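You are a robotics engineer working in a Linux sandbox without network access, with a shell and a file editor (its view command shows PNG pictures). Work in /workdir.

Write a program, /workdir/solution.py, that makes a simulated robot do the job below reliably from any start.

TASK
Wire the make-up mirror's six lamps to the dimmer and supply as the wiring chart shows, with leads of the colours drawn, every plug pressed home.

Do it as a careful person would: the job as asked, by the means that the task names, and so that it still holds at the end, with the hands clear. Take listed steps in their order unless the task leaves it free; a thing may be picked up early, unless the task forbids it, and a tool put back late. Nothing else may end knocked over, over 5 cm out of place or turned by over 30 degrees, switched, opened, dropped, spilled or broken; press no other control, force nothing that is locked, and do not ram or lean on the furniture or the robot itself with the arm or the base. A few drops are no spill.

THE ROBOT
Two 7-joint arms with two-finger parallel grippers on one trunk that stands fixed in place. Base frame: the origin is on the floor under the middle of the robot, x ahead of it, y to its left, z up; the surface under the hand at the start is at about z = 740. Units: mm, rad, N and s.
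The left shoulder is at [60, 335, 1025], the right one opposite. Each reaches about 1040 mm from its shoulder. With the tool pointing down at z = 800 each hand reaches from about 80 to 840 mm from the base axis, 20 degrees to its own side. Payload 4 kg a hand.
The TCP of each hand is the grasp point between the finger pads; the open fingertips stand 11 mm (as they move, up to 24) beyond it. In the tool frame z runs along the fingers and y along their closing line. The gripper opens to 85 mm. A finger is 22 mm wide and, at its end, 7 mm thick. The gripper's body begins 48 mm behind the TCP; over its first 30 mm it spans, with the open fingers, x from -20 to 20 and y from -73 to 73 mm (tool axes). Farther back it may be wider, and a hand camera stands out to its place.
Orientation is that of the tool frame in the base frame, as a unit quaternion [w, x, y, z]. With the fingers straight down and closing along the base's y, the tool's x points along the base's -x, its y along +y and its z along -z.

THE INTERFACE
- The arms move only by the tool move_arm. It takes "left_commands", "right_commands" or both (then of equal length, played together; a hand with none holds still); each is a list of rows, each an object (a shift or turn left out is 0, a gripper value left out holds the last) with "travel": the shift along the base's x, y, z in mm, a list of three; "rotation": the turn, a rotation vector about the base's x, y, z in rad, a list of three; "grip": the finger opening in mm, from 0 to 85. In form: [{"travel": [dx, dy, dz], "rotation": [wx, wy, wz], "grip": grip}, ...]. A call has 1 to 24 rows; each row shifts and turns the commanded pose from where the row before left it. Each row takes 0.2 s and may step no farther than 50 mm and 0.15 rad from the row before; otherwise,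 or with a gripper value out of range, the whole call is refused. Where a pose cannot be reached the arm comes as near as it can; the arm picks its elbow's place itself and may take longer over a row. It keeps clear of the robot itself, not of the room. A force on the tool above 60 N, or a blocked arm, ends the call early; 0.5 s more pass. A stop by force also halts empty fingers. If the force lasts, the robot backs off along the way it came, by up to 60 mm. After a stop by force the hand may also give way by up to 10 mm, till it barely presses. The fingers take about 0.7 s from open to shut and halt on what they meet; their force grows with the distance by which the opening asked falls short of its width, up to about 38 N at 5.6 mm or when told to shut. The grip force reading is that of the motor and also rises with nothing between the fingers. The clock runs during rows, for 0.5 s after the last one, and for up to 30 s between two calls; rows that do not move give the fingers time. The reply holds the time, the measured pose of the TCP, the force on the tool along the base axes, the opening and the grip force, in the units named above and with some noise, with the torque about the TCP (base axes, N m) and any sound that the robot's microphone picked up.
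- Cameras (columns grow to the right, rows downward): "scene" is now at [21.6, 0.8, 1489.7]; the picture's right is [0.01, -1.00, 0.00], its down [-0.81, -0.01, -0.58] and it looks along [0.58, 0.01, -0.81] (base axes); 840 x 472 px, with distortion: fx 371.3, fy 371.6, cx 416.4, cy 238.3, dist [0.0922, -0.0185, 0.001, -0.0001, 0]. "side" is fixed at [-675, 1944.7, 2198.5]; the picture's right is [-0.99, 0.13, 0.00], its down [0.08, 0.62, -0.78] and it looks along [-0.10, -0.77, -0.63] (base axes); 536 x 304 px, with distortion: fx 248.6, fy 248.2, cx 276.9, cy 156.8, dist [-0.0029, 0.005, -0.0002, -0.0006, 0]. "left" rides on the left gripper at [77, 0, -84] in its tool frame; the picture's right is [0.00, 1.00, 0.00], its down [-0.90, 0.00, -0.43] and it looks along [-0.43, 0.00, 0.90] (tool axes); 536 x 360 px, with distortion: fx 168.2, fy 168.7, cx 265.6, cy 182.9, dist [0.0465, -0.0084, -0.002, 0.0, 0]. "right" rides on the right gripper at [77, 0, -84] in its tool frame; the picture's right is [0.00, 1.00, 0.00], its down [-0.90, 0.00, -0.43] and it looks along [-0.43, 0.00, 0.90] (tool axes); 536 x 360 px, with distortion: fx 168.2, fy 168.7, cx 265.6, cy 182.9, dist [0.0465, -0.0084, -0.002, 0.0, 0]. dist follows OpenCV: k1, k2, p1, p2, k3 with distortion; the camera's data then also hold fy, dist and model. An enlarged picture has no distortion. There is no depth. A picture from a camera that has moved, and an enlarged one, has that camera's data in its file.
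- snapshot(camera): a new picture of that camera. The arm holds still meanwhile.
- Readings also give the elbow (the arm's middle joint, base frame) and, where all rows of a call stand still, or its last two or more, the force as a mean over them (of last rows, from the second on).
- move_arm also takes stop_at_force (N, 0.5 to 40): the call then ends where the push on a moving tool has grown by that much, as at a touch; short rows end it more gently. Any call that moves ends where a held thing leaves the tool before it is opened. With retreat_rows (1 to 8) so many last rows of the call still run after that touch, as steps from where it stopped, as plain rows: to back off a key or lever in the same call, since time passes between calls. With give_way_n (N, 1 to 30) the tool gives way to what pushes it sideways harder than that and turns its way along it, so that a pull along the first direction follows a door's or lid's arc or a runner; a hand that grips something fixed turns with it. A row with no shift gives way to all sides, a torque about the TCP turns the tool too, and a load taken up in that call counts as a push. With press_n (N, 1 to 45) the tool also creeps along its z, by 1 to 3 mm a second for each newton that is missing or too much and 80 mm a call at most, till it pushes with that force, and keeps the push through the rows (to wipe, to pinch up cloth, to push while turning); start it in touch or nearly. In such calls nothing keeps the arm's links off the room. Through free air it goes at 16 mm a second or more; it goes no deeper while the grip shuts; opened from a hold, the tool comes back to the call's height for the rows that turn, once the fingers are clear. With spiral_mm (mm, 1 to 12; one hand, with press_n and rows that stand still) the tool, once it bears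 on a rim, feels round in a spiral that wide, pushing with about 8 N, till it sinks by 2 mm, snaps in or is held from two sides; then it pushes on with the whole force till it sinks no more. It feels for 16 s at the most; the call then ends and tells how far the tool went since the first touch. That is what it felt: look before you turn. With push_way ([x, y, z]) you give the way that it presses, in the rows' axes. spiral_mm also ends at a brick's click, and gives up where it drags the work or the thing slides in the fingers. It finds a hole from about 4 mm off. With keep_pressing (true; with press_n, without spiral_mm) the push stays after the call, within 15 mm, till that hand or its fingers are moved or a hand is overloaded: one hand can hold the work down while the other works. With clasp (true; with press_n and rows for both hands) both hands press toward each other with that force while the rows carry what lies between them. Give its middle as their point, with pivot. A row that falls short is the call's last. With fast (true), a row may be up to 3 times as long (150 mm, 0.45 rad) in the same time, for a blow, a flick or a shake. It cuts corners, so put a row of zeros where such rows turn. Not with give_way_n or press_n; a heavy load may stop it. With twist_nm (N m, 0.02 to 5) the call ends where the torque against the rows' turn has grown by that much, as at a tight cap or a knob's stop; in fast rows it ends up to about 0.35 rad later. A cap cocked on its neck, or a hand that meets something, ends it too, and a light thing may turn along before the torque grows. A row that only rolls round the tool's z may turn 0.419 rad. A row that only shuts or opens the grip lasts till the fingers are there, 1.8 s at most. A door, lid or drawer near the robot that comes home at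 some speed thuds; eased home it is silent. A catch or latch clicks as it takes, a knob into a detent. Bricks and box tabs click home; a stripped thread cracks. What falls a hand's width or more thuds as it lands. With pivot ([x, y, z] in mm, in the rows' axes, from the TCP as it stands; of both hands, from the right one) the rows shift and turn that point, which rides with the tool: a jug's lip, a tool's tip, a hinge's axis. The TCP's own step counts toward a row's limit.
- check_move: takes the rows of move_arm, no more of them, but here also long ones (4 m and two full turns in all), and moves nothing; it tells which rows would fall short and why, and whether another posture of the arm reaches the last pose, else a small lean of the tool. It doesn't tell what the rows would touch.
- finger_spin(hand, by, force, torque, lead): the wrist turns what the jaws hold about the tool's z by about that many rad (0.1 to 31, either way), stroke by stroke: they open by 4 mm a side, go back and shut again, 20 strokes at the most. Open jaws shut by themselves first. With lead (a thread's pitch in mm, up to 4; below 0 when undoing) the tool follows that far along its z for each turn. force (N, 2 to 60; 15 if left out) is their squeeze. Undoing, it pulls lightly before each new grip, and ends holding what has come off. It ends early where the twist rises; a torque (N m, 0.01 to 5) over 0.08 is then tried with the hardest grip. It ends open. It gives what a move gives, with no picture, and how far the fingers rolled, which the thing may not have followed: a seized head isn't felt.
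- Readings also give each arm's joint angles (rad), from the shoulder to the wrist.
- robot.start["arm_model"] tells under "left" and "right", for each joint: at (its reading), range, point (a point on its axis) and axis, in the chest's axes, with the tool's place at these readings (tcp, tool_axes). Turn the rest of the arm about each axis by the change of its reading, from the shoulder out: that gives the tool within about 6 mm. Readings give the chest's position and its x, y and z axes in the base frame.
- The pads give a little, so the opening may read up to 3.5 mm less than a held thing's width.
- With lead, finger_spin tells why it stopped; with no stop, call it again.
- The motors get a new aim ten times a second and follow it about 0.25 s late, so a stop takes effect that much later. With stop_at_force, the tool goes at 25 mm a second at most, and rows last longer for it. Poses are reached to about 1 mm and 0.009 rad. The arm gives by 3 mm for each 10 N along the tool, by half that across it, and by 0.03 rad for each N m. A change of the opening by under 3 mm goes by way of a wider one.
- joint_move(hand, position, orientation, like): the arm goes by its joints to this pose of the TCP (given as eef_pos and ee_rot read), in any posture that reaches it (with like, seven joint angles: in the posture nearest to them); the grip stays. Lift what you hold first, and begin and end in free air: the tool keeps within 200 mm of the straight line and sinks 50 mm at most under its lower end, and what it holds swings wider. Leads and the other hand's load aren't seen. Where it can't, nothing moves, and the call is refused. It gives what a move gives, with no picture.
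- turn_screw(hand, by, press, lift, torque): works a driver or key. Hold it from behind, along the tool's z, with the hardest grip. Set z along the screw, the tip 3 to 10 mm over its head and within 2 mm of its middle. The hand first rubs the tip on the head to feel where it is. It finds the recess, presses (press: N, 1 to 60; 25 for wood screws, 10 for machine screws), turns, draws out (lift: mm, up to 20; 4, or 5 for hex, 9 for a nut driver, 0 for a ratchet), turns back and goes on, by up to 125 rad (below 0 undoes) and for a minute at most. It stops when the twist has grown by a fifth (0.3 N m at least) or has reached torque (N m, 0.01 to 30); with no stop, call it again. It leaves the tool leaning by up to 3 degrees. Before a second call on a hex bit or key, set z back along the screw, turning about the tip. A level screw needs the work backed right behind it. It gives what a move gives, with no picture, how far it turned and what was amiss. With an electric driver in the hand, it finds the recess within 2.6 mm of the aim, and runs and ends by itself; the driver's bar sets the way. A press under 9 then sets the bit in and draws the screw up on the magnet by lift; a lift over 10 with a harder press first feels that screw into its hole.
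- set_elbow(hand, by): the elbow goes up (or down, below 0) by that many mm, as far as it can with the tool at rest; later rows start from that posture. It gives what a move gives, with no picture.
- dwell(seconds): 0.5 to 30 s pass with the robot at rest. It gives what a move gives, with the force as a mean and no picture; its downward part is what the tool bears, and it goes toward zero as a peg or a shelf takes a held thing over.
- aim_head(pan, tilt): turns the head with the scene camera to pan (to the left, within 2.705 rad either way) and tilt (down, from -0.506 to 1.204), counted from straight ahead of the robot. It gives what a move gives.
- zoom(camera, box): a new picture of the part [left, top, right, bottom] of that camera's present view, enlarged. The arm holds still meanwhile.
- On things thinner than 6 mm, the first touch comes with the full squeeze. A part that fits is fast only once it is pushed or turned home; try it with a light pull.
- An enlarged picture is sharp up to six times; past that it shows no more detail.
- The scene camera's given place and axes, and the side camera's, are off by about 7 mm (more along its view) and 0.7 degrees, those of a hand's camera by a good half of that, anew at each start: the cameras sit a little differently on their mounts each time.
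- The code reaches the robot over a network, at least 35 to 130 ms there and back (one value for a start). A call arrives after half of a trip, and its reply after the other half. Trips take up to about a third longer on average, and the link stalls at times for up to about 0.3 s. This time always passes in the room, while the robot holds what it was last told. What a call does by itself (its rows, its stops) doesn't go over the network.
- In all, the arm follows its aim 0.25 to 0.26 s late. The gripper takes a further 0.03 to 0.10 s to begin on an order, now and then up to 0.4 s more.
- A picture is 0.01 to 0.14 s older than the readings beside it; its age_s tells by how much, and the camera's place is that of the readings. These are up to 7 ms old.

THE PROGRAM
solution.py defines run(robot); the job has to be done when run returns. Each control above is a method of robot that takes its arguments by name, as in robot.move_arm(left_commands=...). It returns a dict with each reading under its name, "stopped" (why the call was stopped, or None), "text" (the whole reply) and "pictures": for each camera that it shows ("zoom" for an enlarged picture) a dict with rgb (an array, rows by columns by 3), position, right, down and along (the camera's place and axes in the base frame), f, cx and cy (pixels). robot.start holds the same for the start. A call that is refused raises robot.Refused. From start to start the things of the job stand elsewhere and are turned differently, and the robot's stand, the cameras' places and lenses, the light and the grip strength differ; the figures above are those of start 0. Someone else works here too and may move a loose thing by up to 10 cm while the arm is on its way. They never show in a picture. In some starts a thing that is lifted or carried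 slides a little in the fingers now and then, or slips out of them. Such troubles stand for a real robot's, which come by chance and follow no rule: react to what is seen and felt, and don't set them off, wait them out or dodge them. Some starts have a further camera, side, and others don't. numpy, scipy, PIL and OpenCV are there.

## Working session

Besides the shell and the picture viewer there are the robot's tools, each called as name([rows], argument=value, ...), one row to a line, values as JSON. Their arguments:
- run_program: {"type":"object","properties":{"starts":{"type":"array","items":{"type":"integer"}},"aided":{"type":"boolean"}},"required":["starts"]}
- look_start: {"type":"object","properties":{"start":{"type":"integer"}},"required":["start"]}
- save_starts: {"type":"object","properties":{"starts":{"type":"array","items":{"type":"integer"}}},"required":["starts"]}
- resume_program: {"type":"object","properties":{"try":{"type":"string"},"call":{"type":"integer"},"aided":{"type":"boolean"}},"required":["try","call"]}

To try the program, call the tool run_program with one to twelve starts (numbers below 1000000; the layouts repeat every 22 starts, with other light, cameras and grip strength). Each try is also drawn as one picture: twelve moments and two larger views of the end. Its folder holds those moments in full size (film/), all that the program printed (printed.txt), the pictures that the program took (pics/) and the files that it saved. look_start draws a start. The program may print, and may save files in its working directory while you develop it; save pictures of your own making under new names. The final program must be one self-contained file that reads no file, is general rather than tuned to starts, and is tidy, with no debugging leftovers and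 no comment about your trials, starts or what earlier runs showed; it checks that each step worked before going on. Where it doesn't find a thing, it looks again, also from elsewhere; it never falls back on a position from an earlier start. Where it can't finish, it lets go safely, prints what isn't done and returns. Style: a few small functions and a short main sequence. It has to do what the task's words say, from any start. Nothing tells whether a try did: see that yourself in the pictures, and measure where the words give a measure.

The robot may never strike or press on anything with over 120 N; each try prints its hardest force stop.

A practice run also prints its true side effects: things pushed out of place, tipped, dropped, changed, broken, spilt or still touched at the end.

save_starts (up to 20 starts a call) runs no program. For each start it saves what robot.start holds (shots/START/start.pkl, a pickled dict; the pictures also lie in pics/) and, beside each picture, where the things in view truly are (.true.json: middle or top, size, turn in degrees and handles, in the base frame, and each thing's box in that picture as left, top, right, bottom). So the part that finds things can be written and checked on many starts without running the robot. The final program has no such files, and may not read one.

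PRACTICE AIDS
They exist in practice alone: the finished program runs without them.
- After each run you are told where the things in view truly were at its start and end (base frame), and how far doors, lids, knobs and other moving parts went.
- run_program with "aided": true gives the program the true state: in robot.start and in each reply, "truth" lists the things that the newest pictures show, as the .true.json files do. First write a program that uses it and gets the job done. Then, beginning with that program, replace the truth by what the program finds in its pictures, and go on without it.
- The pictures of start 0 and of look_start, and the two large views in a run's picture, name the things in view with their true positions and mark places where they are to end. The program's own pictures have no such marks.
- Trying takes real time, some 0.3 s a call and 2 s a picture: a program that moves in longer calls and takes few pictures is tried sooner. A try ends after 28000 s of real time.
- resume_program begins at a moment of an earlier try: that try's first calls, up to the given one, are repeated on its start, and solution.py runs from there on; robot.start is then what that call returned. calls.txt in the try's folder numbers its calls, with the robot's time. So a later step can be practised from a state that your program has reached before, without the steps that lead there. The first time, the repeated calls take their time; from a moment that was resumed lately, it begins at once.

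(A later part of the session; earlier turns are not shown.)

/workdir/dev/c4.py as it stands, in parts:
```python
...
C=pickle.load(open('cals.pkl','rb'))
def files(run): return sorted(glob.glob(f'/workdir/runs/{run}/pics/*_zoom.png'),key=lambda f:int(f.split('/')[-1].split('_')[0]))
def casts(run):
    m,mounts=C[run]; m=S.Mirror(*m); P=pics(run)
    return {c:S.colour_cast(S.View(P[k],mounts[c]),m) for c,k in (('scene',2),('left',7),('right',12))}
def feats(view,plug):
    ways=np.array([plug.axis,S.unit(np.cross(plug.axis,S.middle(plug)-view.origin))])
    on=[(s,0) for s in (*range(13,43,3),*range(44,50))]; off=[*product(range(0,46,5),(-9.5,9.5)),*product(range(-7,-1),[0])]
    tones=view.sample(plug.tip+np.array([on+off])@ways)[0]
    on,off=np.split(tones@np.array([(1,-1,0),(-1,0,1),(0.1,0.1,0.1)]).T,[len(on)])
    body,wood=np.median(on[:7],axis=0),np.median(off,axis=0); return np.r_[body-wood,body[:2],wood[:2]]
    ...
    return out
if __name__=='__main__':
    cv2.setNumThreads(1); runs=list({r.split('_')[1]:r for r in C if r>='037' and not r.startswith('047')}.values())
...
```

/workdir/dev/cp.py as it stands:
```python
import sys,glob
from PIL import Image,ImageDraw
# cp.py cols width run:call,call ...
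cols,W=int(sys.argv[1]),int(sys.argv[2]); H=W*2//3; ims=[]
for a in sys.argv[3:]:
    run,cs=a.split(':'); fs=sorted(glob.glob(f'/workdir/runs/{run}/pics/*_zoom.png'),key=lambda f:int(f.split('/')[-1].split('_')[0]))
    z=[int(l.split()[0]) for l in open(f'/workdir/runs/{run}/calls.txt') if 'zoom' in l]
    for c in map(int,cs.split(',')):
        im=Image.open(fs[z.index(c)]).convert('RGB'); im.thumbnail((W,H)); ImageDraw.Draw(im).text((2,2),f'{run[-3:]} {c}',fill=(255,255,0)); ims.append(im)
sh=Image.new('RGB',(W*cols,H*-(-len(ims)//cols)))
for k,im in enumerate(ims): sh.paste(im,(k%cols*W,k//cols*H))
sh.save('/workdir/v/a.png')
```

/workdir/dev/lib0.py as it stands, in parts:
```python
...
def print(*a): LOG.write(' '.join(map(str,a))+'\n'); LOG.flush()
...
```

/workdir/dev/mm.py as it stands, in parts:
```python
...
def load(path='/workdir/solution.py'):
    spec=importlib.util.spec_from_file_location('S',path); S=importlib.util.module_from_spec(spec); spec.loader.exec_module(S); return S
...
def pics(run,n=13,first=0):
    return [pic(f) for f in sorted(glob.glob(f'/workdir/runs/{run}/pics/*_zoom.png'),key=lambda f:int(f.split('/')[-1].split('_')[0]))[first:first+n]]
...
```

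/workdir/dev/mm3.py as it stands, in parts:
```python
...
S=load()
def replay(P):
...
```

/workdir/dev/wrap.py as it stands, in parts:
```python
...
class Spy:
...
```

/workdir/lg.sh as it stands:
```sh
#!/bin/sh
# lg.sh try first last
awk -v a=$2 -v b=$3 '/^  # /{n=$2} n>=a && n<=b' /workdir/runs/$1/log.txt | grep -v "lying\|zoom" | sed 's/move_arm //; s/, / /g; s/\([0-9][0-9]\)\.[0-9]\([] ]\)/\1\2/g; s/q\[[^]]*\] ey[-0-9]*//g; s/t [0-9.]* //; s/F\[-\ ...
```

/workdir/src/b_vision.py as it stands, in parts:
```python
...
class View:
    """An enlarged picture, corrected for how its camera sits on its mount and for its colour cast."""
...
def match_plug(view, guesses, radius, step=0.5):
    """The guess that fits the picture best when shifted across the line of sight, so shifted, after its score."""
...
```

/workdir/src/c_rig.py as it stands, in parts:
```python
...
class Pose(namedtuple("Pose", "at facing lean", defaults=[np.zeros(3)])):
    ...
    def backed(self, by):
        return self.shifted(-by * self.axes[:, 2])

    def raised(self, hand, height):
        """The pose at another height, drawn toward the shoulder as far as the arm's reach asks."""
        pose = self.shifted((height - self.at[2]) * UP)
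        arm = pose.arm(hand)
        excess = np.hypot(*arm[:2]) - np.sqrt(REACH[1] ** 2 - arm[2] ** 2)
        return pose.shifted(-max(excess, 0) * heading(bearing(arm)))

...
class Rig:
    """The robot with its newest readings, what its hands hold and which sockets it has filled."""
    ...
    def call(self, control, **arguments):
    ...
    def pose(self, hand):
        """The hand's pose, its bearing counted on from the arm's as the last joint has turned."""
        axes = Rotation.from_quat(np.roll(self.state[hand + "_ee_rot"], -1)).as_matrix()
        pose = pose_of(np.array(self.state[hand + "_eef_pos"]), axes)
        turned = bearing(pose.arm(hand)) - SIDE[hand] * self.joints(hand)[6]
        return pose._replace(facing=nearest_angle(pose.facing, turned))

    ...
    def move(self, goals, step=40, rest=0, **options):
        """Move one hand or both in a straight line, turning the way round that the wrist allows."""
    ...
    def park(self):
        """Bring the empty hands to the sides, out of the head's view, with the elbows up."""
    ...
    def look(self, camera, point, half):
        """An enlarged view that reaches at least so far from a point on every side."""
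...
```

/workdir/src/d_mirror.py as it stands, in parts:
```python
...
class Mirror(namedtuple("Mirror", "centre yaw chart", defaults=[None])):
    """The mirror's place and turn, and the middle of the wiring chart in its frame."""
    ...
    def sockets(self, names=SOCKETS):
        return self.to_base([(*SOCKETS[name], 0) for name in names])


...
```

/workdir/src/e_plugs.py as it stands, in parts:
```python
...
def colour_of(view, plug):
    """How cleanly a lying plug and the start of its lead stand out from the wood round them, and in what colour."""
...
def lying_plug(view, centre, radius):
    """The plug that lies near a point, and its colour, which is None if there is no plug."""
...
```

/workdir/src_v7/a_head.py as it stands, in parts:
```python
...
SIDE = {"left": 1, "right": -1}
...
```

run_program(starts=[2000,208,217,207,235,231,256,245,313,252])

```text
start 2000: the program ran to its end; ended at 829 s after 453 calls; force stops 0; side effects: none; picture: runs/053_start2000/film.png
truly, at the start (base frame, mm): red link lead middle [730.0, 374.0, 743.0]; red barrel plug middle [690.0, 309.0, 745.0], turned -21.0 degrees; red barrel plug middle [733.0, 298.0, 745.0], turned 173.0 degrees; blue link lead middle [582.0, 413.0, 742.0]; blue barrel plug middle [595.0, 318.0, 745.0], turned 22.0 degrees; blue barrel plug middle [636.0, 334.0, 745.0], turned -159.0 degrees; white link lead middle [354.0, 326.0, 743.0]; white barrel plug middle [362.0, 255.0, 745.0], turned 19.0 degrees; white barrel plug middle [402.0, 273.0, 745.0], turned -150.0 degrees; white link lead middle [375.0, -212.0, 743.0]; white barrel plug middle [330.0, -158.0, 745.0], turned 26.0 degrees; white barrel plug middle [370.0, -141.0, 745.0], turned -163.0 degrees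; white link lead middle [496.0, -346.0, 743.0]; white barrel plug middle [474.0, -278.0, 745.0], turned 4.0 degrees; white barrel plug middle [518.0, -279.0, 745.0], turned 175.0 degrees; white link lead middle [572.0, -372.0, 743.0]
truly, at the end (base frame, mm): red link lead middle [641.0, 224.0, 855.0]; red barrel plug middle [658.0, 226.0, 786.0], turned 161.0 degrees; red barrel plug middle [598.0, 225.0, 786.0], turned -141.0 degrees; blue link lead middle [604.0, -166.0, 826.0]; blue barrel plug middle [498.0, -195.0, 786.0], turned 100.0 degrees; blue barrel plug middle [698.0, -195.0, 786.0], turned -122.0 degrees; white link lead middle [712.0, -86.0, 850.0]; white barrel plug middle [698.0, -70.0, 786.0], turned 164.0 degrees; white barrel plug middle [698.0, -115.0, 786.0], turned -150.0 degrees; white link lead middle [711.0, 25.0, 850.0]; white barrel plug middle [698.0, 10.0, 786.0], turned 165.0 degrees; white barrel plug middle [698.0, 55.0, 786.0], turned 149.0 degrees; white link lead middle [511.0, 26.0, 850.0]; white barrel plug middle [498.0, 10.0, 786.0], turned -162.0 degrees; white barrel plug middle [498.0, 55.0, 786.0], turned 148.0 degrees; white link lead middle [508.0, -103.0, 847.0]
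Setback from 2 OUT to 3 IN: stopped in row 8 (right hand): the held thing left the tool; the commanded pose is now the measured one
All seven leads are plugged in.

start 208: the program ran to its end; ended at 782 s after 435 calls; force stops 0; side effects: none; picture: runs/053_start208/film.png
truly, at the start (base frame, mm): red link lead middle [691.0, 515.0, 743.0]; red barrel plug middle [676.0, 441.0, 745.0], turned 0.0 degrees; red barrel plug middle [720.0, 445.0, 745.0], turned -166.0 degrees; blue link lead middle [562.0, 544.0, 742.0]; blue barrel plug middle [568.0, 448.0, 745.0], turned 17.0 degrees; blue barrel plug middle [610.0, 461.0, 745.0], turned -162.0 degrees; white link lead middle [517.0, 472.0, 743.0]; white barrel plug middle [467.0, 420.0, 745.0], turned -30.0 degrees; white barrel plug middle [507.0, 401.0, 745.0], turned 160.0 degrees; white link lead middle [350.0, -209.0, 743.0]; white barrel plug middle [351.0, -137.0, 745.0], turned -14.0 degrees; white barrel plug middle [393.0, -151.0, 745.0], turned 156.0 degrees; white link lead middle [478.0, -233.0, 743.0]; white barrel plug middle [464.0, -163.0, 745.0], turned -3.0 degrees; white barrel plug middle [508.0, -168.0, 745.0], turned 168.0 degrees; white link lead middle [585.0, -238.0, 743.0]
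truly, at the end (base frame, mm): red link lead middle [640.0, 324.0, 855.0]; red barrel plug middle [658.0, 325.0, 786.0], turned 155.0 degrees; red barrel plug middle [598.0, 325.0, 786.0], turned -136.0 degrees; blue link lead middle [604.0, -66.0, 825.0]; blue barrel plug middle [498.0, -95.0, 786.0], turned 102.0 degrees; blue barrel plug middle [698.0, -95.0, 786.0], turned -120.0 degrees; white link lead middle [716.0, 138.0, 849.0]; white barrel plug middle [698.0, 155.0, 786.0], turned 164.0 degrees; white barrel plug middle [698.0, 110.0, 786.0], turned -177.0 degrees; white link lead middle [712.0, 2.0, 851.0]; white barrel plug middle [698.0, -15.0, 786.0], turned -165.0 degrees; white barrel plug middle [698.0, 30.0, 786.0], turned 148.0 degrees; white link lead middle [511.0, 127.0, 850.0]; white barrel plug middle [498.0, 110.0, 786.0], turned -163.0 degrees; white barrel plug middle [498.0, 155.0, 786.0], turned 147.0 degrees; white link lead middle [510.0, -3.0, 846.0]
All seven leads are plugged in.

start 217: the program ran to its end; ended at 842 s after 480 calls; force stops 0; side effects: none; picture: runs/053_start217/film.png
truly, at the start (base frame, mm): red link lead middle [738.0, 535.0, 743.0]; red barrel plug middle [701.0, 468.0, 745.0], turned -18.0 degrees; red barrel plug middle [744.0, 459.0, 745.0], turned 176.0 degrees; blue link lead middle [607.0, 517.0, 742.0]; blue barrel plug middle [605.0, 422.0, 745.0], turned 12.0 degrees; blue barrel plug middle [648.0, 431.0, 745.0], turned -169.0 degrees; white link lead middle [521.0, 518.0, 743.0]; white barrel plug middle [504.0, 449.0, 745.0], turned 0.0 degrees; white barrel plug middle [548.0, 452.0, 745.0], turned -170.0 degrees; white link lead middle [439.0, -119.0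, 743.0]; white barrel plug middle [382.0, -76.0, 745.0], turned 39.0 degrees; white barrel plug middle [418.0, -51.0, 745.0], turned -150.0 degrees; white link lead middle [572.0, -250.0, 743.0]; white barrel plug middle [579.0, -178.0, 745.0], turned -19.0 degrees; white barrel plug middle [619.0, -196.0, 745.0], turned 151.0 degrees; white link lead middle [696.0, -268.0, 743.0]
truly, at the end (base frame, mm): red link lead middle [668.0, 351.0, 842.0]; red barrel plug middle [648.0, 325.0, 786.0], turned -84.0 degrees; red barrel plug middle [708.0, 325.0, 786.0], turned 77.0 degrees; blue link lead middle [656.0, -66.0, 829.0]; blue barrel plug middle [548.0, -95.0, 786.0], turned 103.0 degrees; blue barrel plug middle [748.0, -95.0, 786.0], turned -123.0 degrees; white link lead middle [765.0, 138.0, 849.0]; white barrel plug middle [748.0, 156.0, 786.0], turned 165.0 degrees; white barrel plug middle [748.0, 110.0, 786.0], turned 172.0 degrees; white link lead middle [760.0, 3.0, 851.0]; white barrel plug middle [748.0, -15.0, 786.0], turned -163.0 degrees; white barrel plug middle [748.0, 30.0, 786.0], turned 149.0 degrees; white link lead middle [562.0, 126.0, 850.0]; white barrel plug middle [548.0, 110.0, 786.0], turned -164.0 degrees; white barrel plug middle [548.0, 155.0, 786.0], turned 148.0 degrees; white link lead middle [559.0, 0.0, 850.0]
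All seven leads are plugged in.

start 207: the program ran to its end; ended at 789 s after 433 calls; force stops 0; side effects: none; picture: runs/053_start207/film.png
truly, at the start (base frame, mm): red link lead middle [801.0, 280.0, 743.0]; red barrel plug middle [758.0, 217.0, 745.0], turned -24.0 degrees; red barrel plug middle [800.0, 203.0, 745.0], turned 170.0 degrees; blue link lead middle [668.0, 316.0, 742.0]; blue barrel plug middle [627.0, 230.0, 745.0], turned -12.0 degrees; blue barrel plug middle [670.0, 220.0, 745.0], turned 167.0 degrees; white link lead middle [432.0, 253.0, 743.0]; white barrel plug middle [429.0, 181.0, 745.0], turned 11.0 degrees; white barrel plug middle [471.0, 193.0, 745.0], turned -159.0 degrees; white link lead middle [458.0, -422.0, 743.0]; white barrel plug middle [444.0, -352.0, 745.0], turned -2.0 degrees; white barrel plug middle [487.0, -357.0, 745.0], turned 169.0 degrees; white link lead middle [598.0, -435.0, 743.0]; white barrel plug middle [580.0, -366.0, 745.0], turned 1.0 degrees; white barrel plug middle [624.0, -369.0, 745.0], turned 172.0 degrees; white link lead middle [661.0, -476.0, 743.0]
truly, at the end (base frame, mm): red link lead middle [689.0, 126.0, 855.0]; red barrel plug middle [708.0, 125.0, 786.0], turned 163.0 degrees; red barrel plug middle [648.0, 125.0, 786.0], turned -135.0 degrees; blue link lead middle [654.0, -264.0, 827.0]; blue barrel plug middle [548.0, -295.0, 786.0], turned 112.0 degrees; blue barrel plug middle [748.0, -295.0, 786.0], turned -116.0 degrees; white link lead middle [765.0, -63.0, 849.0]; white barrel plug middle [748.0, -45.0, 786.0], turned 163.0 degrees; white barrel plug middle [748.0, -90.0, 786.0], turned -179.0 degrees; white link lead middle [763.0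, -198.0, 850.0]; white barrel plug middle [748.0, -215.0, 786.0], turned -164.0 degrees; white barrel plug middle [748.0, -170.0, 786.0], turned 157.0 degrees; white link lead middle [561.0, -74.0, 850.0]; white barrel plug middle [548.0, -90.0, 786.0], turned -163.0 degrees; white barrel plug middle [548.0, -45.0, 786.0], turned 144.0 degrees; white link lead middle [558.0, -198.0, 849.0]
All seven leads are plugged in.

start 235: the program ran to its end; ended at 787 s after 432 calls; force stops 0; side effects: none; picture: runs/053_start235/film.png
truly, at the start (base frame, mm): red link lead middle [736.0, 485.0, 743.0]; red barrel plug middle [738.0, 409.0, 745.0], turned 12.0 degrees; red barrel plug middle [780.0, 422.0, 745.0], turned -154.0 degrees; blue link lead middle [645.0, 485.0, 742.0]; blue barrel plug middle [574.0, 421.0, 745.0], turned -34.0 degrees; blue barrel plug middle [610.0, 396.0, 745.0], turned 145.0 degrees; white link lead middle [383.0, 374.0, 743.0]; white barrel plug middle [381.0, 302.0, 745.0], turned 12.0 degrees; white barrel plug middle [423.0, 315.0, 745.0], turned -158.0 degrees; white link lead middle [374.0, -237.0, 743.0]; white barrel plug middle [389.0, -167.0, 745.0], turned -26.0 degrees; white barrel plug middle [427.0, -189.0, 745.0], turned 145.0 degrees; white link lead middle [572.0, -244.0, 743.0]; white barrel plug middle [538.0, -181.0, 745.0], turned 15.0 degrees; white barrel plug middle [581.0, -173.0, 745.0], turned -174.0 degrees; white link lead middle [677.0, -291.0, 743.0]
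truly, at the end (base frame, mm): red link lead middle [617.0, 352.0, 841.0]; red barrel plug middle [598.0, 326.0, 786.0], turned -75.0 degrees; red barrel plug middle [658.0, 325.0, 786.0], turned 73.0 degrees; blue link lead middle [605.0, -66.0, 829.0]; blue barrel plug middle [498.0, -95.0, 786.0], turned 104.0 degrees; blue barrel plug middle [698.0, -95.0, 786.0], turned -123.0 degrees; white link lead middle [709.0, 12.0, 852.0]; white barrel plug middle [698.0, 30.0, 786.0], turned 161.0 degrees; white barrel plug middle [698.0, -15.0, 786.0], turned 165.0 degrees; white link lead middle [712.0, 125.0, 850.0]; white barrel plug middle [698.0, 111.0, 786.0], turned 164.0 degrees; white barrel plug middle [698.0, 155.0, 786.0], turned 143.0 degrees; white link lead middle [511.0, 129.0, 850.0]; white barrel plug middle [498.0, 110.0, 786.0], turned -165.0 degrees; white barrel plug middle [498.0, 156.0, 786.0], turned 163.0 degrees; white link lead middle [510.0, 3.0, 850.0]
All seven leads are plugged in.

start 231: the program ran to its end; ended at 800 s after 454 calls; force stops 0; side effects: none; picture: runs/053_start231/film.png
truly, at the start (base frame, mm): red link lead middle [793.0, 363.0, 743.0]; red barrel plug middle [801.0, 287.0, 745.0], turned 17.0 degrees; red barrel plug middle [841.0, 304.0, 745.0], turned -150.0 degrees; blue link lead middle [568.0, 471.0, 742.0]; blue barrel plug middle [589.0, 378.0, 745.0], turned 26.0 degrees; blue barrel plug middle [628.0, 397.0, 745.0], turned -155.0 degrees; white link lead middle [500.0, 442.0, 743.0]; white barrel plug middle [471.0, 377.0, 745.0], turned -11.0 degrees; white barrel plug middle [514.0, 372.0, 745.0], turned 179.0 degrees; white link lead middle [334.0, -211.0, 743.0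]; white barrel plug middle [331.0, -140.0, 745.0], turned -11.0 degrees; white barrel plug middle [374.0, -152.0, 745.0], turned 159.0 degrees; white link lead middle [543.0, -318.0, 743.0]; white barrel plug middle [514.0, -253.0, 745.0], turned 10.0 degrees; white barrel plug middle [558.0, -248.0, 745.0], turned -179.0 degrees; white link lead middle [636.0, -325.0, 743.0]
truly, at the end (base frame, mm): red link lead middle [638.0, 277.0, 855.0]; red barrel plug middle [658.0, 275.0, 786.0], turned 164.0 degrees; red barrel plug middle [598.0, 275.0, 786.0], turned -143.0 degrees; blue link lead middle [605.0, -116.0, 824.0]; blue barrel plug middle [498.0, -145.0, 786.0], turned 101.0 degrees; blue barrel plug middle [698.0, -145.0, 786.0], turned -118.0 degrees; white link lead middle [715.0, 87.0, 849.0]; white barrel plug middle [698.0, 105.0, 786.0], turned 166.0 degrees; white barrel plug middle [698.0, 60.0, 786.0], turned 175.0 degrees; white link lead middle [712.0, -49.0, 850.0]; white barrel plug middle [698.0, -65.0, 786.0], turned -164.0 degrees; white barrel plug middle [698.0, -20.0, 786.0], turned 146.0 degrees; white link lead middle [512.0, 75.0, 849.0]; white barrel plug middle [498.0, 60.0, 786.0], turned -166.0 degrees; white barrel plug middle [498.0, 105.0, 786.0], turned 150.0 degrees; white link lead middle [509.0, -52.0, 848.0]
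All seven leads are plugged in.

start 256: the program ran to its end; ended at 1072 s after 602 calls; force stops 0; side effects: none; picture: runs/053_start256/film.png
truly, at the start (base frame, mm): red link lead middle [784.0, 308.0, 743.0]; red barrel plug middle [746.0, 242.0, 745.0], turned -19.0 degrees; red barrel plug middle [789.0, 232.0, 745.0], turned 175.0 degrees; blue link lead middle [585.0, 341.0, 742.0]; blue barrel plug middle [561.0, 248.0, 745.0], turned -1.0 degrees; blue barrel plug middle [605.0, 247.0, 745.0], turned 178.0 degrees; white link lead middle [411.0, 290.0, 743.0]; white barrel plug middle [401.0, 220.0, 745.0], turned 5.0 degrees; white barrel plug middle [445.0, 227.0, 745.0], turned -165.0 degrees; white link lead middle [418.0, -397.0, 743.0]; white barrel plug middle [369.0, -345.0, 745.0], turned 30.0 degrees; white barrel plug middle [409.0, -326.0, 745.0], turned -160.0 degrees; white link lead middle [476.0, -426.0, 743.0]; white barrel plug middle [475.0, -354.0, 745.0], turned -13.0 degrees; white barrel plug middle [517.0, -367.0, 745.0], turned 157.0 degrees; white link lead middle [634.0, -391.0, 743.0]
truly, at the end (base frame, mm): red link lead middle [617.0, 202.0, 843.0]; red barrel plug middle [598.0, 176.0, 786.0], turned -74.0 degrees; red barrel plug middle [658.0, 176.0, 786.0], turned 76.0 degrees; blue link lead middle [601.0, -266.0, 853.0]; blue barrel plug middle [498.0, -245.0, 786.0], turned 164.0 degrees; blue barrel plug middle [698.0, -245.0, 786.0], turned 165.0 degrees; white link lead middle [715.0, -12.0, 849.0]; white barrel plug middle [698.0, 6.0, 786.0], turned 165.0 degrees; white barrel plug middle [698.0, -40.0, 786.0], turned 178.0 degrees; white link lead middle [710.0,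 -148.0, 851.0]; white barrel plug middle [698.0, -165.0, 786.0], turned -164.0 degrees; white barrel plug middle [698.0, -120.0, 786.0], turned 148.0 degrees; white link lead middle [511.0, -25.0, 849.0]; white barrel plug middle [498.0, -40.0, 786.0], turned -162.0 degrees; white barrel plug middle [498.0, 5.0, 786.0], turned 151.0 degrees; white link lead middle [509.0, -155.0, 844.0]
Setback from 3 OUT to 4 IN: the fingers didn't shut on the plug
Setback from 3 OUT to 4 IN: the plug isn't where it lay
All seven leads are plugged in.

start 245: the program ran to its end; ended at 812 s after 456 calls; force stops 0; side effects: none; picture: runs/053_start245/film.png
truly, at the start (base frame, mm): red link lead middle [826.0, 347.0, 743.0]; red barrel plug middle [808.0, 273.0, 745.0], turned -2.0 degrees; red barrel plug middle [852.0, 276.0, 745.0], turned -168.0 degrees; blue link lead middle [575.0, 488.0, 742.0]; blue barrel plug middle [549.0, 396.0, 745.0], turned -2.0 degrees; blue barrel plug middle [593.0, 394.0, 745.0], turned 177.0 degrees; white link lead middle [410.0, 427.0, 743.0]; white barrel plug middle [413.0, 356.0, 745.0], turned 16.0 degrees; white barrel plug middle [454.0, 371.0, 745.0], turned -154.0 degrees; white link lead middle [396.0, -217.0, 743.0]; white barrel plug middle [341.0, -171.0, 745.0], turned 37.0 degrees; white barrel plug middle [378.0, -148.0, 745.0], turned -153.0 degrees; white link lead middle [505.0, -294.0, 743.0]; white barrel plug middle [493.0, -224.0, 745.0], turned -4.0 degrees; white barrel plug middle [536.0, -230.0, 745.0], turned 167.0 degrees; white link lead middle [633.0, -291.0, 743.0]
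truly, at the end (base frame, mm): red link lead middle [639.0, 276.0, 855.0]; red barrel plug middle [658.0, 275.0, 786.0], turned 162.0 degrees; red barrel plug middle [598.0, 275.0, 786.0], turned -146.0 degrees; blue link lead middle [598.0, -168.0, 838.0]; blue barrel plug middle [698.0, -145.0, 786.0], turned -95.0 degrees; blue barrel plug middle [498.0, -145.0, 786.0], turned 135.0 degrees; white link lead middle [715.0, 88.0, 849.0]; white barrel plug middle [698.0, 105.0, 786.0], turned 163.0 degrees; white barrel plug middle [698.0, 60.0, 786.0], turned -178.0 degrees; white link lead middle [711.0, -48.0, 851.0]; white barrel plug middle [698.0, -65.0, 786.0], turned -167.0 degrees; white barrel plug middle [698.0, -20.0, 786.0], turned 152.0 degrees; white link lead middle [511.0, 75.0, 850.0]; white barrel plug middle [498.0, 59.0, 786.0], turned -165.0 degrees; white barrel plug middle [498.0, 105.0, 786.0], turned 144.0 degrees; white link lead middle [513.0, -49.0, 849.0]
All seven leads are plugged in.

start 313: the program ran to its end; ended at 812 s after 448 calls; force stops 0; side effects: none; picture: runs/053_start313/film.png
truly, at the start (base frame, mm): red link lead middle [717.0, 410.0, 743.0]; red barrel plug middle [718.0, 334.0, 745.0], turned 12.0 degrees; red barrel plug middle [760.0, 347.0, 745.0], turned -155.0 degrees; blue link lead middle [642.0, 443.0, 742.0]; blue barrel plug middle [622.0, 350.0, 745.0], turned 2.0 degrees; blue barrel plug middle [666.0, 350.0, 745.0], turned -179.0 degrees; white link lead middle [450.0, 356.0, 743.0]; white barrel plug middle [453.0, 284.0, 745.0], turned 16.0 degrees; white barrel plug middle [494.0, 300.0, 745.0], turned -154.0 degrees; white link lead middle [448.0, -369.0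, 743.0]; white barrel plug middle [454.0, -298.0, 745.0], turned -18.0 degrees; white barrel plug middle [494.0, -315.0, 745.0], turned 152.0 degrees; white link lead middle [576.0, -350.0, 743.0]; white barrel plug middle [570.0, -279.0, 745.0], turned -9.0 degrees; white barrel plug middle [613.0, -289.0, 745.0], turned 162.0 degrees; white link lead middle [711.0, -351.0, 743.0]
truly, at the end (base frame, mm): red link lead middle [666.0, 253.0, 840.0]; red barrel plug middle [648.0, 225.0, 786.0], turned -79.0 degrees; red barrel plug middle [708.0, 225.0, 786.0], turned 78.0 degrees; blue link lead middle [656.0, -167.0, 832.0]; blue barrel plug middle [548.0, -195.0, 786.0], turned 112.0 degrees; blue barrel plug middle [748.0, -196.0, 786.0], turned -135.0 degrees; white link lead middle [765.0, 37.0, 849.0]; white barrel plug middle [748.0, 55.0, 786.0], turned 164.0 degrees; white barrel plug middle [748.0, 10.0, 786.0], turned 177.0 degrees; white link lead middle [759.0, -97.0, 852.0]; white barrel plug middle [748.0, -115.0, 786.0], turned -167.0 degrees; white barrel plug middle [748.0, -70.0, 786.0], turned 165.0 degrees; white link lead middle [537.0, 30.0, 852.0]; white barrel plug middle [548.0, 55.0, 786.0], turned 63.0 degrees; white barrel plug middle [548.0, 10.0, 786.0], turned -64.0 degrees; white link lead middle [560.0, -103.0, 848.0]
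All seven leads are plugged in.

start 252: the program ran to its end; ended at 841 s after 478 calls; force stops 0; side effects: none; picture: runs/053_start252/film.png
truly, at the start (base frame, mm): red link lead middle [691.0, 516.0, 743.0]; red barrel plug middle [676.0, 441.0, 745.0], turned 0.0 degrees; red barrel plug middle [720.0, 445.0, 745.0], turned -166.0 degrees; blue link lead middle [562.0, 544.0, 742.0]; blue barrel plug middle [568.0, 449.0, 745.0], turned 17.0 degrees; blue barrel plug middle [610.0, 462.0, 745.0], turned -162.0 degrees; white link lead middle [517.0, 472.0, 743.0]; white barrel plug middle [467.0, 421.0, 745.0], turned -30.0 degrees; white barrel plug middle [507.0, 401.0, 745.0], turned 160.0 degrees; white link lead middle [351.0, -209.0, 743.0]; white barrel plug middle [351.0, -137.0, 745.0], turned -14.0 degrees; white barrel plug middle [393.0, -151.0, 745.0], turned 156.0 degrees; white link lead middle [478.0, -233.0, 743.0]; white barrel plug middle [464.0, -163.0, 745.0], turned -3.0 degrees; white barrel plug middle [508.0, -168.0, 745.0], turned 168.0 degrees; white link lead middle [585.0, -238.0, 743.0]
truly, at the end (base frame, mm): red link lead middle [638.0, 327.0, 855.0]; red barrel plug middle [658.0, 325.0, 786.0], turned 164.0 degrees; red barrel plug middle [598.0, 326.0, 786.0], turned -140.0 degrees; blue link lead middle [603.0, -67.0, 823.0]; blue barrel plug middle [498.0, -95.0, 786.0], turned 97.0 degrees; blue barrel plug middle [698.0, -95.0, 786.0], turned -107.0 degrees; white link lead middle [718.0, 139.0, 848.0]; white barrel plug middle [698.0, 155.0, 786.0], turned 166.0 degrees; white barrel plug middle [698.0, 111.0, 786.0], turned 166.0 degrees; white link lead middle [711.0,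 2.0, 851.0]; white barrel plug middle [698.0, -15.0, 786.0], turned -165.0 degrees; white barrel plug middle [698.0, 31.0, 786.0], turned 149.0 degrees; white link lead middle [511.0, 123.0, 848.0]; white barrel plug middle [498.0, 110.0, 786.0], turned -166.0 degrees; white barrel plug middle [498.0, 155.0, 786.0], turned 149.0 degrees; white link lead middle [485.0, 9.0, 852.0]
Setback from 6 IN to 5 OUT: stopped in row 8 (left hand): the held thing left the tool; the commanded pose is now the measured one
All seven leads are plugged in.
```

```bash
cd /workdir; cp solution.py clean_v8.py; python3 - <<'E'
import glob,json
for run in ('053_start256','053_start217'):
    F=sorted(glob.glob(f'runs/{run}/pics/*_zoom.json'),key=lambda f:int(f.split('/')[-1].split('_')[0]))
    z=[int(l.split()[0]) for l in open(f'runs/{run}/calls.txt') if 'zoom' in l]
    out=[]
    for f,c in zip(F,z):
        d=json.load(open(f)); p=d['position']
        out.append(f"{c}{'s' if p[2]>1400 else 'C' if p[2]<960 and d['along'][2]<-0.7 else 'O' if d['along'][2]<-0.7 else 'h'}")
    print(run,' '.join(out[14:]))
E
```

```text
053_start256 34s 35s 36s 37s 41C 52s 53h 56s 57h 67s 68h 70s 71h 91s 92s 93s 94s 98C 109s 110h 113s 114h 124s 125h 127s 128h 148s 149s 150s 151s 155C 166s 167h 170s 171h 181s 182h 185s 186h 207s 208s 209s 210s 214C 225s 226h 229s 230h 240s 241h 244s 245h 266s 267s 268s 269s 273C 285s 286h 289s 290h 292s 293h 303s 304h 308s 309h 313s 314h 316s 317h 336s 337s 338s 339s 343C 354s 355h 358s 359h 369s 370h 374s 375h 395s 396s 397s 398s 402C 413s 414h 417s 418h 428s 429h 432s 433h 453s 454s 455s 456s 457s 458s 459s 460s 461s 462s 463s 464s 465s 466s 490s 491h 494s 495h 497s 498h 506s 507h 511s 512h 514s 519s 523C 529s 530h 534s 535h 537s 542s 546C 561s 562h 565s 566h 569s 570h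 588s 589s 590s 591s 592s 593s 594s 595s 596s 597s 598s 599s 600s 601s
053_start217 33s 34s 35s 36s 40C 51s 52h 55s 56h 66s 67h 71s 72h 92s 93s 94s 95s 99C 110s 111h 114s 115h 125s 126h 129s 130h 152s 153s 154s 155s 159C 171s 172h 176s 177h 187s 188h 192s 193h 213s 214s 215s 216s 220C 232s 233h 236s 237h 247s 248h 252s 253h 274s 275s 276s 277s 281C 292s 293h 296s 297h 300s 301h 311s 312h 315s 316h 336s 337s 338s 339s 341O 344O 347O 350O 355C 365s 366h 368s 369h 371s 372h 382s 383h 387s 388h 406s 407s 408s 409s 413C 425s 426h 428s 429h 439s 440h 443s 444h 466s 467s 468s 469s 470s 471s 472s 473s 474s 475s 476s 477s 478s 479s
```

```bash
cd /workdir; python3 dev/cp.py 4 340 053_start256:316,317,458,459,490,491,511,512,514,519,523,529,530,534,542,546; sed -n '317,336p;466,490p' runs/053_start256/calls.txt | tr '\n' ';'
```

```text
317 574.1 s zoom;318 576.1 s move_arm;319 578.7 s move_arm;320 581.7 s move_arm;321 583.2 s move_arm;322 584.6 s move_arm;323 585.8 s move_arm;324 588.2 s move_arm;325 591.4 s move_arm;326 594.8 s move_arm;327 595.8 s move_arm;328 597.2 s move_arm;329 599.7 s move_arm;330 603.5 s move_arm;331 606.5 s move_arm;332 607.4 s move_arm;333 608.8 s move_arm;334 610.8 s move_arm;335 615.8 s move_arm;336 615.8 s zoom;466 836.1 s zoom;467 837.2 s move_arm;468 838.5 s move_arm;469 842.9 s move_arm;470 844.1 s move_arm;471 845.9 s move_arm;472 847.1 s move_arm;473 848.1 s move_arm;474 849.3 s move_arm;475 850.6 s move_arm;476 851.8 s move_arm;477 856.8 s move_arm;478 858.1 s move_arm;479 860.1 s move_arm;480 861.2 s move_arm;481 863.0 s move_arm;482 864.2 s move_arm;483 865.2 s move_arm;484 868.4 s move_arm;485 872.3 s move_arm;486 875.3 s move_arm;487 877.3 s move_arm;488 880.0 s move_arm;489 883.0 s move_arm;490 883.1 s zoom;
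```

View /workdir/v/a.png

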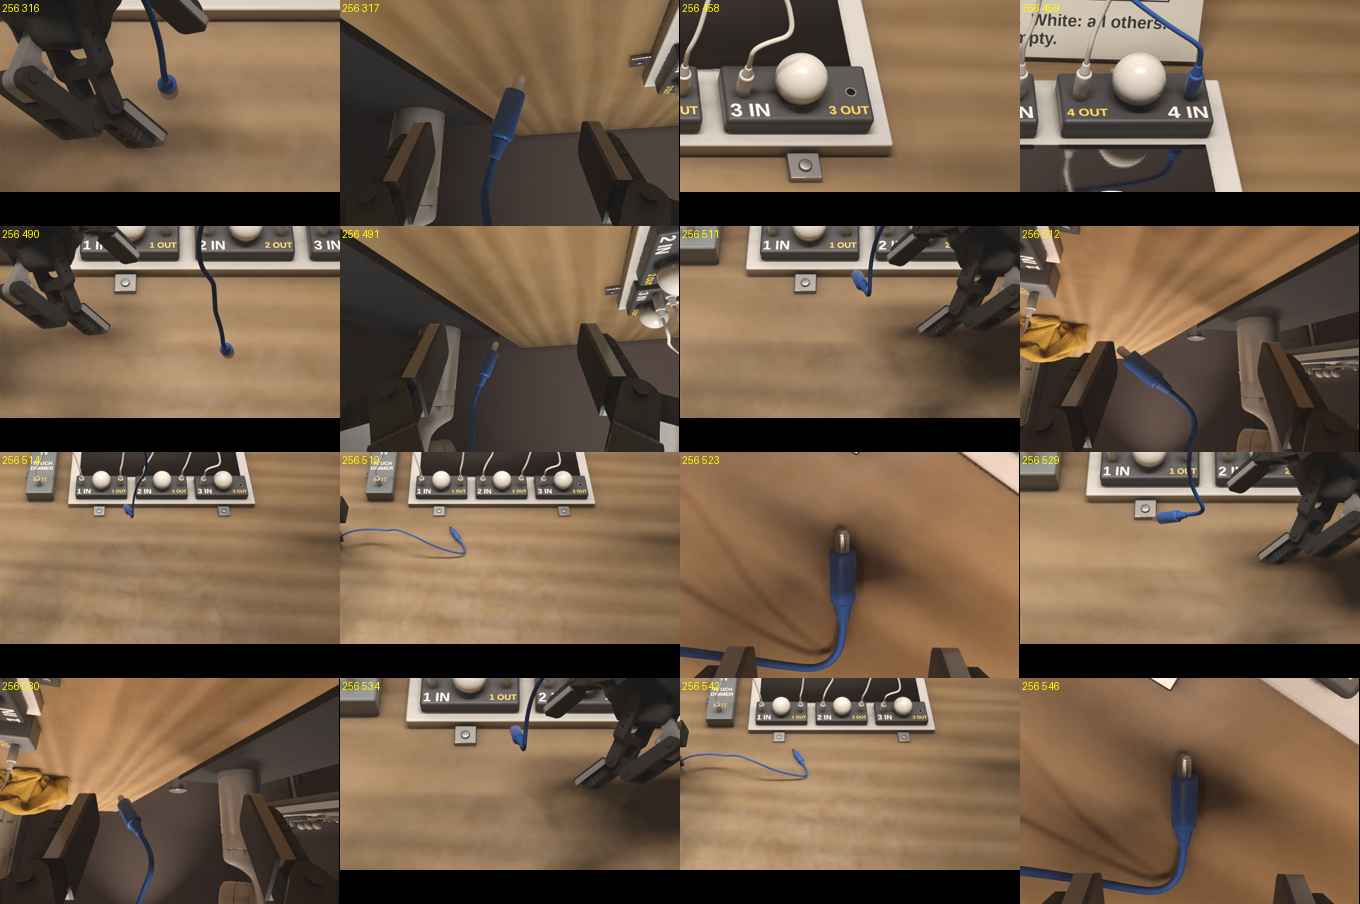

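```bash
cd /workdir; python3 dev/cp.py 3 440 053_start256:336,337,395,396,454,457; cd dev; cat > c6.py <<'E'
import sys; sys.argv=sys.argv[:1]
from c4 import *
def setup(run):
    m,miss,ns,rig=replay(pics(run)); C[run]=(tuple(m),rig.mounts); return m,rig.mounts,casts(run)
def at(run,c):
    z=[int(l.split()[0]) for l in open(f'/workdir/runs/{run}/calls.txt') if 'zoom' in l]; return pic(files(run)[z.index(c)])
if __name__=='__main__':
    run='053_start256'; m,mounts,K=setup(run); print(K)
    for c,cam in ((523,'right'),(546,'right'),(273,'left')):
        v=S.View(at(run,c),mounts[cam],K[cam]); h,w=v.rgb.shape[:2]; r=np.r_[(np.array([w,h])/2-v.centre)/v.f,1]@v.axes; cc=v.origin+r*(745.5-v.origin[2])/r[2]
        plug,col=S.lying_plug(v,cc,12); print(c,col,S.match_plug(v,[plug],1,0.4)[0],S.colour_of(v,plug),feats(v,plug))
    run='053_start217'; m,mounts,K=setup(run); print(K)
    for c in (338,339):
        v=S.View(at(run,c),mounts['scene'],K['scene'])
        for p in ([701,468,745.5],[744,459,745.5]):
            plug,col=S.lying_plug(v,np.array(p),12); print(c,col,S.match_plug(v,[plug],1,0.4)[0],S.colour_of(v,plug),feats(v,plug))
E
python3 c6.py
```

```text
{'scene': array([1.11, 0.99, 0.91]), 'left': array([1.06, 1.  , 0.94]), 'right': array([1.13, 0.99, 0.89])}
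523 None 0.6568522 (np.float64(0.5), 'blue') [-0.27  0.73 -0.07 -0.13  0.41  0.15 -0.32]
546 blue 0.659223 (np.float64(1.0), 'blue') [-0.29  0.77 -0.06 -0.14  0.46  0.15 -0.31]
273 blue 0.7732779 (np.float64(1.0), 'blue') [-0.51  1.17 -0.03 -0.39  0.85  0.12 -0.31]
{'scene': array([1.01, 0.99, 0.99]), 'left': array([1.01, 1.  , 0.98]), 'right': array([1.04, 1.01, 0.95])}
338 None 0.527979 (np.float64(0.4375), None) [ 0.25 -0.06 -0.01  0.37 -0.39  0.12 -0.33]
338 None 0.034883965 (np.float64(0.7067307692307692), None) [ 0.01 -0.01 -0.    0.13 -0.35  0.12 -0.33]
339 None 0.5916851 (np.float64(0.4375), None) [ 0.18  0.02  0.01  0.3  -0.31  0.12 -0.34]
339 None 0.5641765 (np.float64(0.4375), None) [ 0.22  0.    0.02  0.35 -0.36  0.13 -0.36]
```

View /workdir/v/a.png

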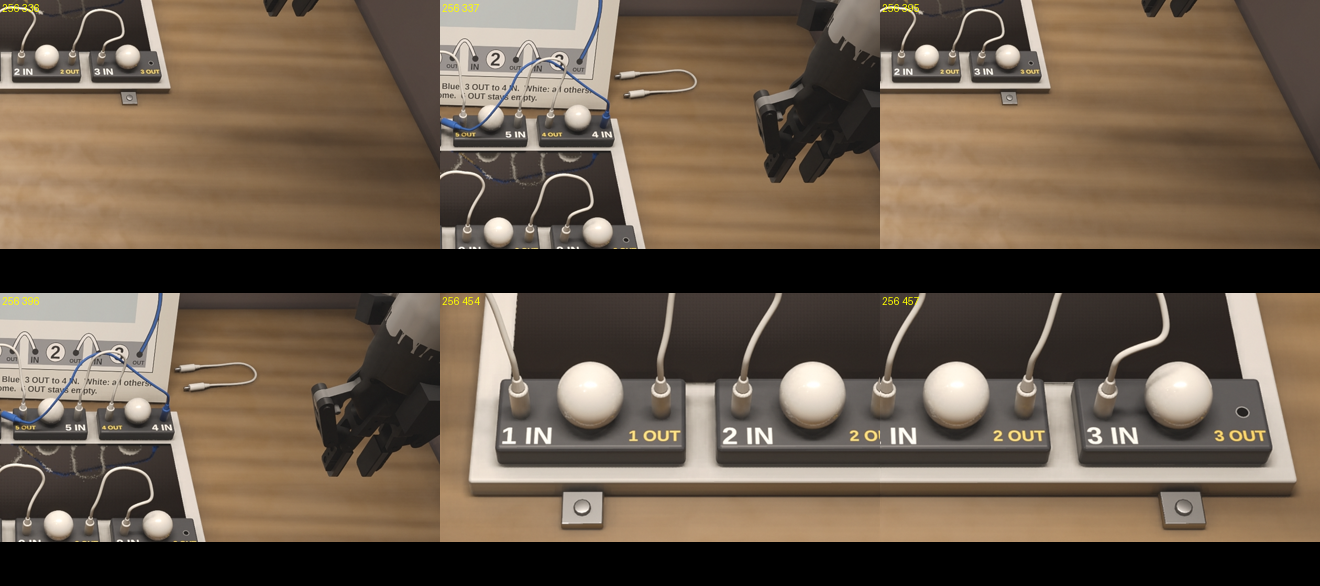

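```bash
cd /workdir; grep "# DEV" src/e_plugs.py; cat mk.sh; cat > dev/x8.py <<'E'
def run(robot):
    rig = Rig(Spy(robot)); m = Mirror(np.array([598., -80., 774.3]), 0.)
    s = m.sockets(["3 OUT"])[0]
    def shot():
        rig.look("scene", s + (50, 40, 60), 130); rig.call("snapshot", camera="left"); rig.call("snapshot", camera="right")
    shot()
    rig.move({h: rig.pose(h).backed(45) for h in SIDE}, step=15); shot()
    rig.move({h: rig.pose(h).raised(h, 944) for h in SIDE}); shot()
    rig.park(); shot()
E
./mk.sh x8
```

```text
        log("   lying", middle(plug), edges, likeness, colour)  # DEV
    log("   hanging", middle(plug) - middle(expected), plug.axis, *scores, "gap", 0); keep("hang", views, plug, middle(expected))  # DEV
    log("   home", score, proud)  # DEV
#!/bin/sh
# mk.sh [experiment ...]: without an argument builds the clean program
cd /workdir
if [ -n "$1" ]; then (cat src/[a-z]_*.py dev/wrap.py; for x in "$@"; do cat dev/$x.py; done) > solution.py
else cat src/[a-z]_*.py | grep -v '# DEV$' > solution.py; fi
python3 -m py_compile solution.py && wc -l solution.py
python3 -m pyflakes solution.py 2>/dev/null | grep -v redefinition
1185 solution.py
```

resume_program(try="053_start256", call=332)

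```text
start 256: the program ran to its end; ended at 619 s after 21 calls; force stops 0; side effects: none; picture: runs/054_start256/film.png
truly, at the start (base frame, mm): red link lead middle [784.0, 308.0, 743.0]; red barrel plug middle [746.0, 242.0, 745.0], turned -19.0 degrees; red barrel plug middle [789.0, 232.0, 745.0], turned 175.0 degrees; blue link lead middle [585.0, 341.0, 742.0]; blue barrel plug middle [561.0, 248.0, 745.0], turned -1.0 degrees; blue barrel plug middle [605.0, 247.0, 745.0], turned 178.0 degrees; white link lead middle [411.0, 290.0, 743.0]; white barrel plug middle [401.0, 220.0, 745.0], turned 5.0 degrees; white barrel plug middle [445.0, 227.0, 745.0], turned -165.0 degrees; white link lead middle [418.0, -397.0, 743.0]; white barrel plug middle [369.0, -345.0, 745.0], turned 30.0 degrees; white barrel plug middle [409.0, -326.0, 745.0], turned -160.0 degrees; white link lead middle [476.0, -426.0, 743.0]; white barrel plug middle [475.0, -354.0, 745.0], turned -13.0 degrees; white barrel plug middle [517.0, -367.0, 745.0], turned 157.0 degrees; white link lead middle [634.0, -391.0, 743.0]
truly, at the end (base frame, mm): red link lead middle [784.0, 308.0, 743.0]; red barrel plug middle [746.0, 242.0, 745.0], turned -19.0 degrees; red barrel plug middle [789.0, 232.0, 745.0], turned 175.0 degrees; blue link lead middle [724.0, -139.0, 804.0]; blue barrel plug middle [649.0, -37.0, 767.0], turned 92.0 degrees; blue barrel plug middle [697.0, -244.0, 787.0], turned -120.0 degrees; white link lead middle [715.0, -12.0, 849.0]; white barrel plug middle [698.0, 6.0, 786.0], turned 165.0 degrees; white barrel plug middle [698.0, -40.0, 786.0], turned 178.0 degrees; white link lead middle [711.0, -148.0, 851.0]; white barrel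 plug middle [698.0, -165.0, 786.0], turned -164.0 degrees; white barrel plug middle [698.0, -120.0, 786.0], turned 148.0 degrees; white link lead middle [511.0, -25.0, 849.0]; white barrel plug middle [498.0, -40.0, 786.0], turned -162.0 degrees; white barrel plug middle [498.0, 5.0, 786.0], turned 151.0 degrees; white link lead middle [509.0, -154.0, 845.0]
```

```bash
cd /workdir; ./lg.sh 054_start256 0 30 170 | grep -v snapshot; ls runs/054_start256/pics | grep png | tr '\n' ' '; python3 - <<'E'
from PIL import Image, ImageDraw
import glob
fs=sorted(glob.glob('runs/054_start256/pics/*.png'))[-12:][:9]
W,H=440,295
sh=Image.new('RGB',(W*3,H*3))
for k,f in enumerate(fs):
    im=Image.open(f).convert('RGB'); im.thumbnail((W,H)); ImageDraw.Draw(im).text((2,2),f[-14:],fill=(255,255,0)); sh.paste(im,(k%3*W,k//3*H))
sh.save('v/a.png')
E
```

```text
 # 1 dwell 
 # 5 aim_head 
 # 10 L [518 -212 841] w23 R [698 -290 837] w24 
 # 14 L [515 -214 942] w23 R [699 -288 945] w24 ['heard: pop']
 # 18 L [404 470 1022] w23 R [420 -335 1020] w24 ['heard: thud']
381_scene.png 382_left.png 383_right.png 385_scene.png 386_zoom.png 387_left.png 388_right.png 390_zoom.png 391_left.png 392_right.png 394_zoom.png 395_left.png 396_right.png 398_zoom.png 399_left.png 400_right.png 
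```

View /workdir/v/a.png

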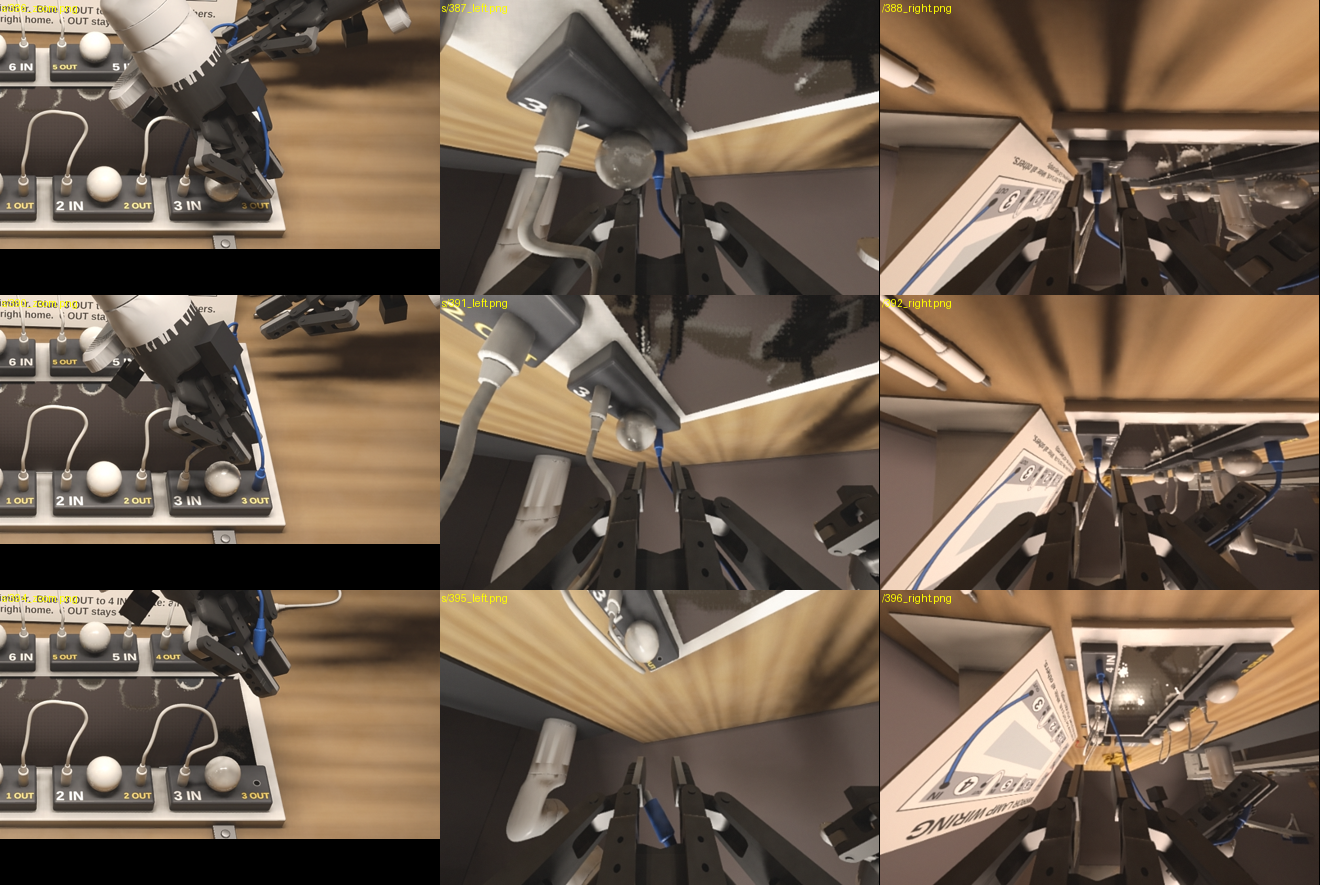

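```bash
cd /workdir; cat > dev/x8.py <<'E'
def run(robot):
    rig = Rig(Spy(robot)); m = Mirror(np.array([598., -80., 774.3]), 0.)
    s = m.sockets(["3 OUT"])[0]
    def shot():
        rig.look("scene", s + (50, 40, 60), 130); rig.call("snapshot", camera="left"); rig.call("snapshot", camera="right")
    rig.move({h: rig.pose(h).backed(80) for h in SIDE}, step=15); shot()
    rig.move({h: rig.pose(h).backed(30) for h in SIDE}, step=15); shot()
    rig.move({h: rig.pose(h).raised(h, 944) for h in SIDE}); shot()
    rig.park(); shot()
E
./mk.sh x8; cat > dev/m9.py <<'E'
from PIL import Image, ImageDraw
import glob,sys
fs=sorted(glob.glob(f'/workdir/runs/{sys.argv[1]}/pics/*.png'))[-12:][:9]
W,H=440,295
sh=Image.new('RGB',(W*3,H*3))
for k,f in enumerate(fs):
    im=Image.open(f).convert('RGB'); im.thumbnail((W,H)); ImageDraw.Draw(im).text((2,2),f[-14:],fill=(255,255,0)); sh.paste(im,(k%3*W,k//3*H))
sh.save('/workdir/v/a.png')
E
```

```text
1185 solution.py
```

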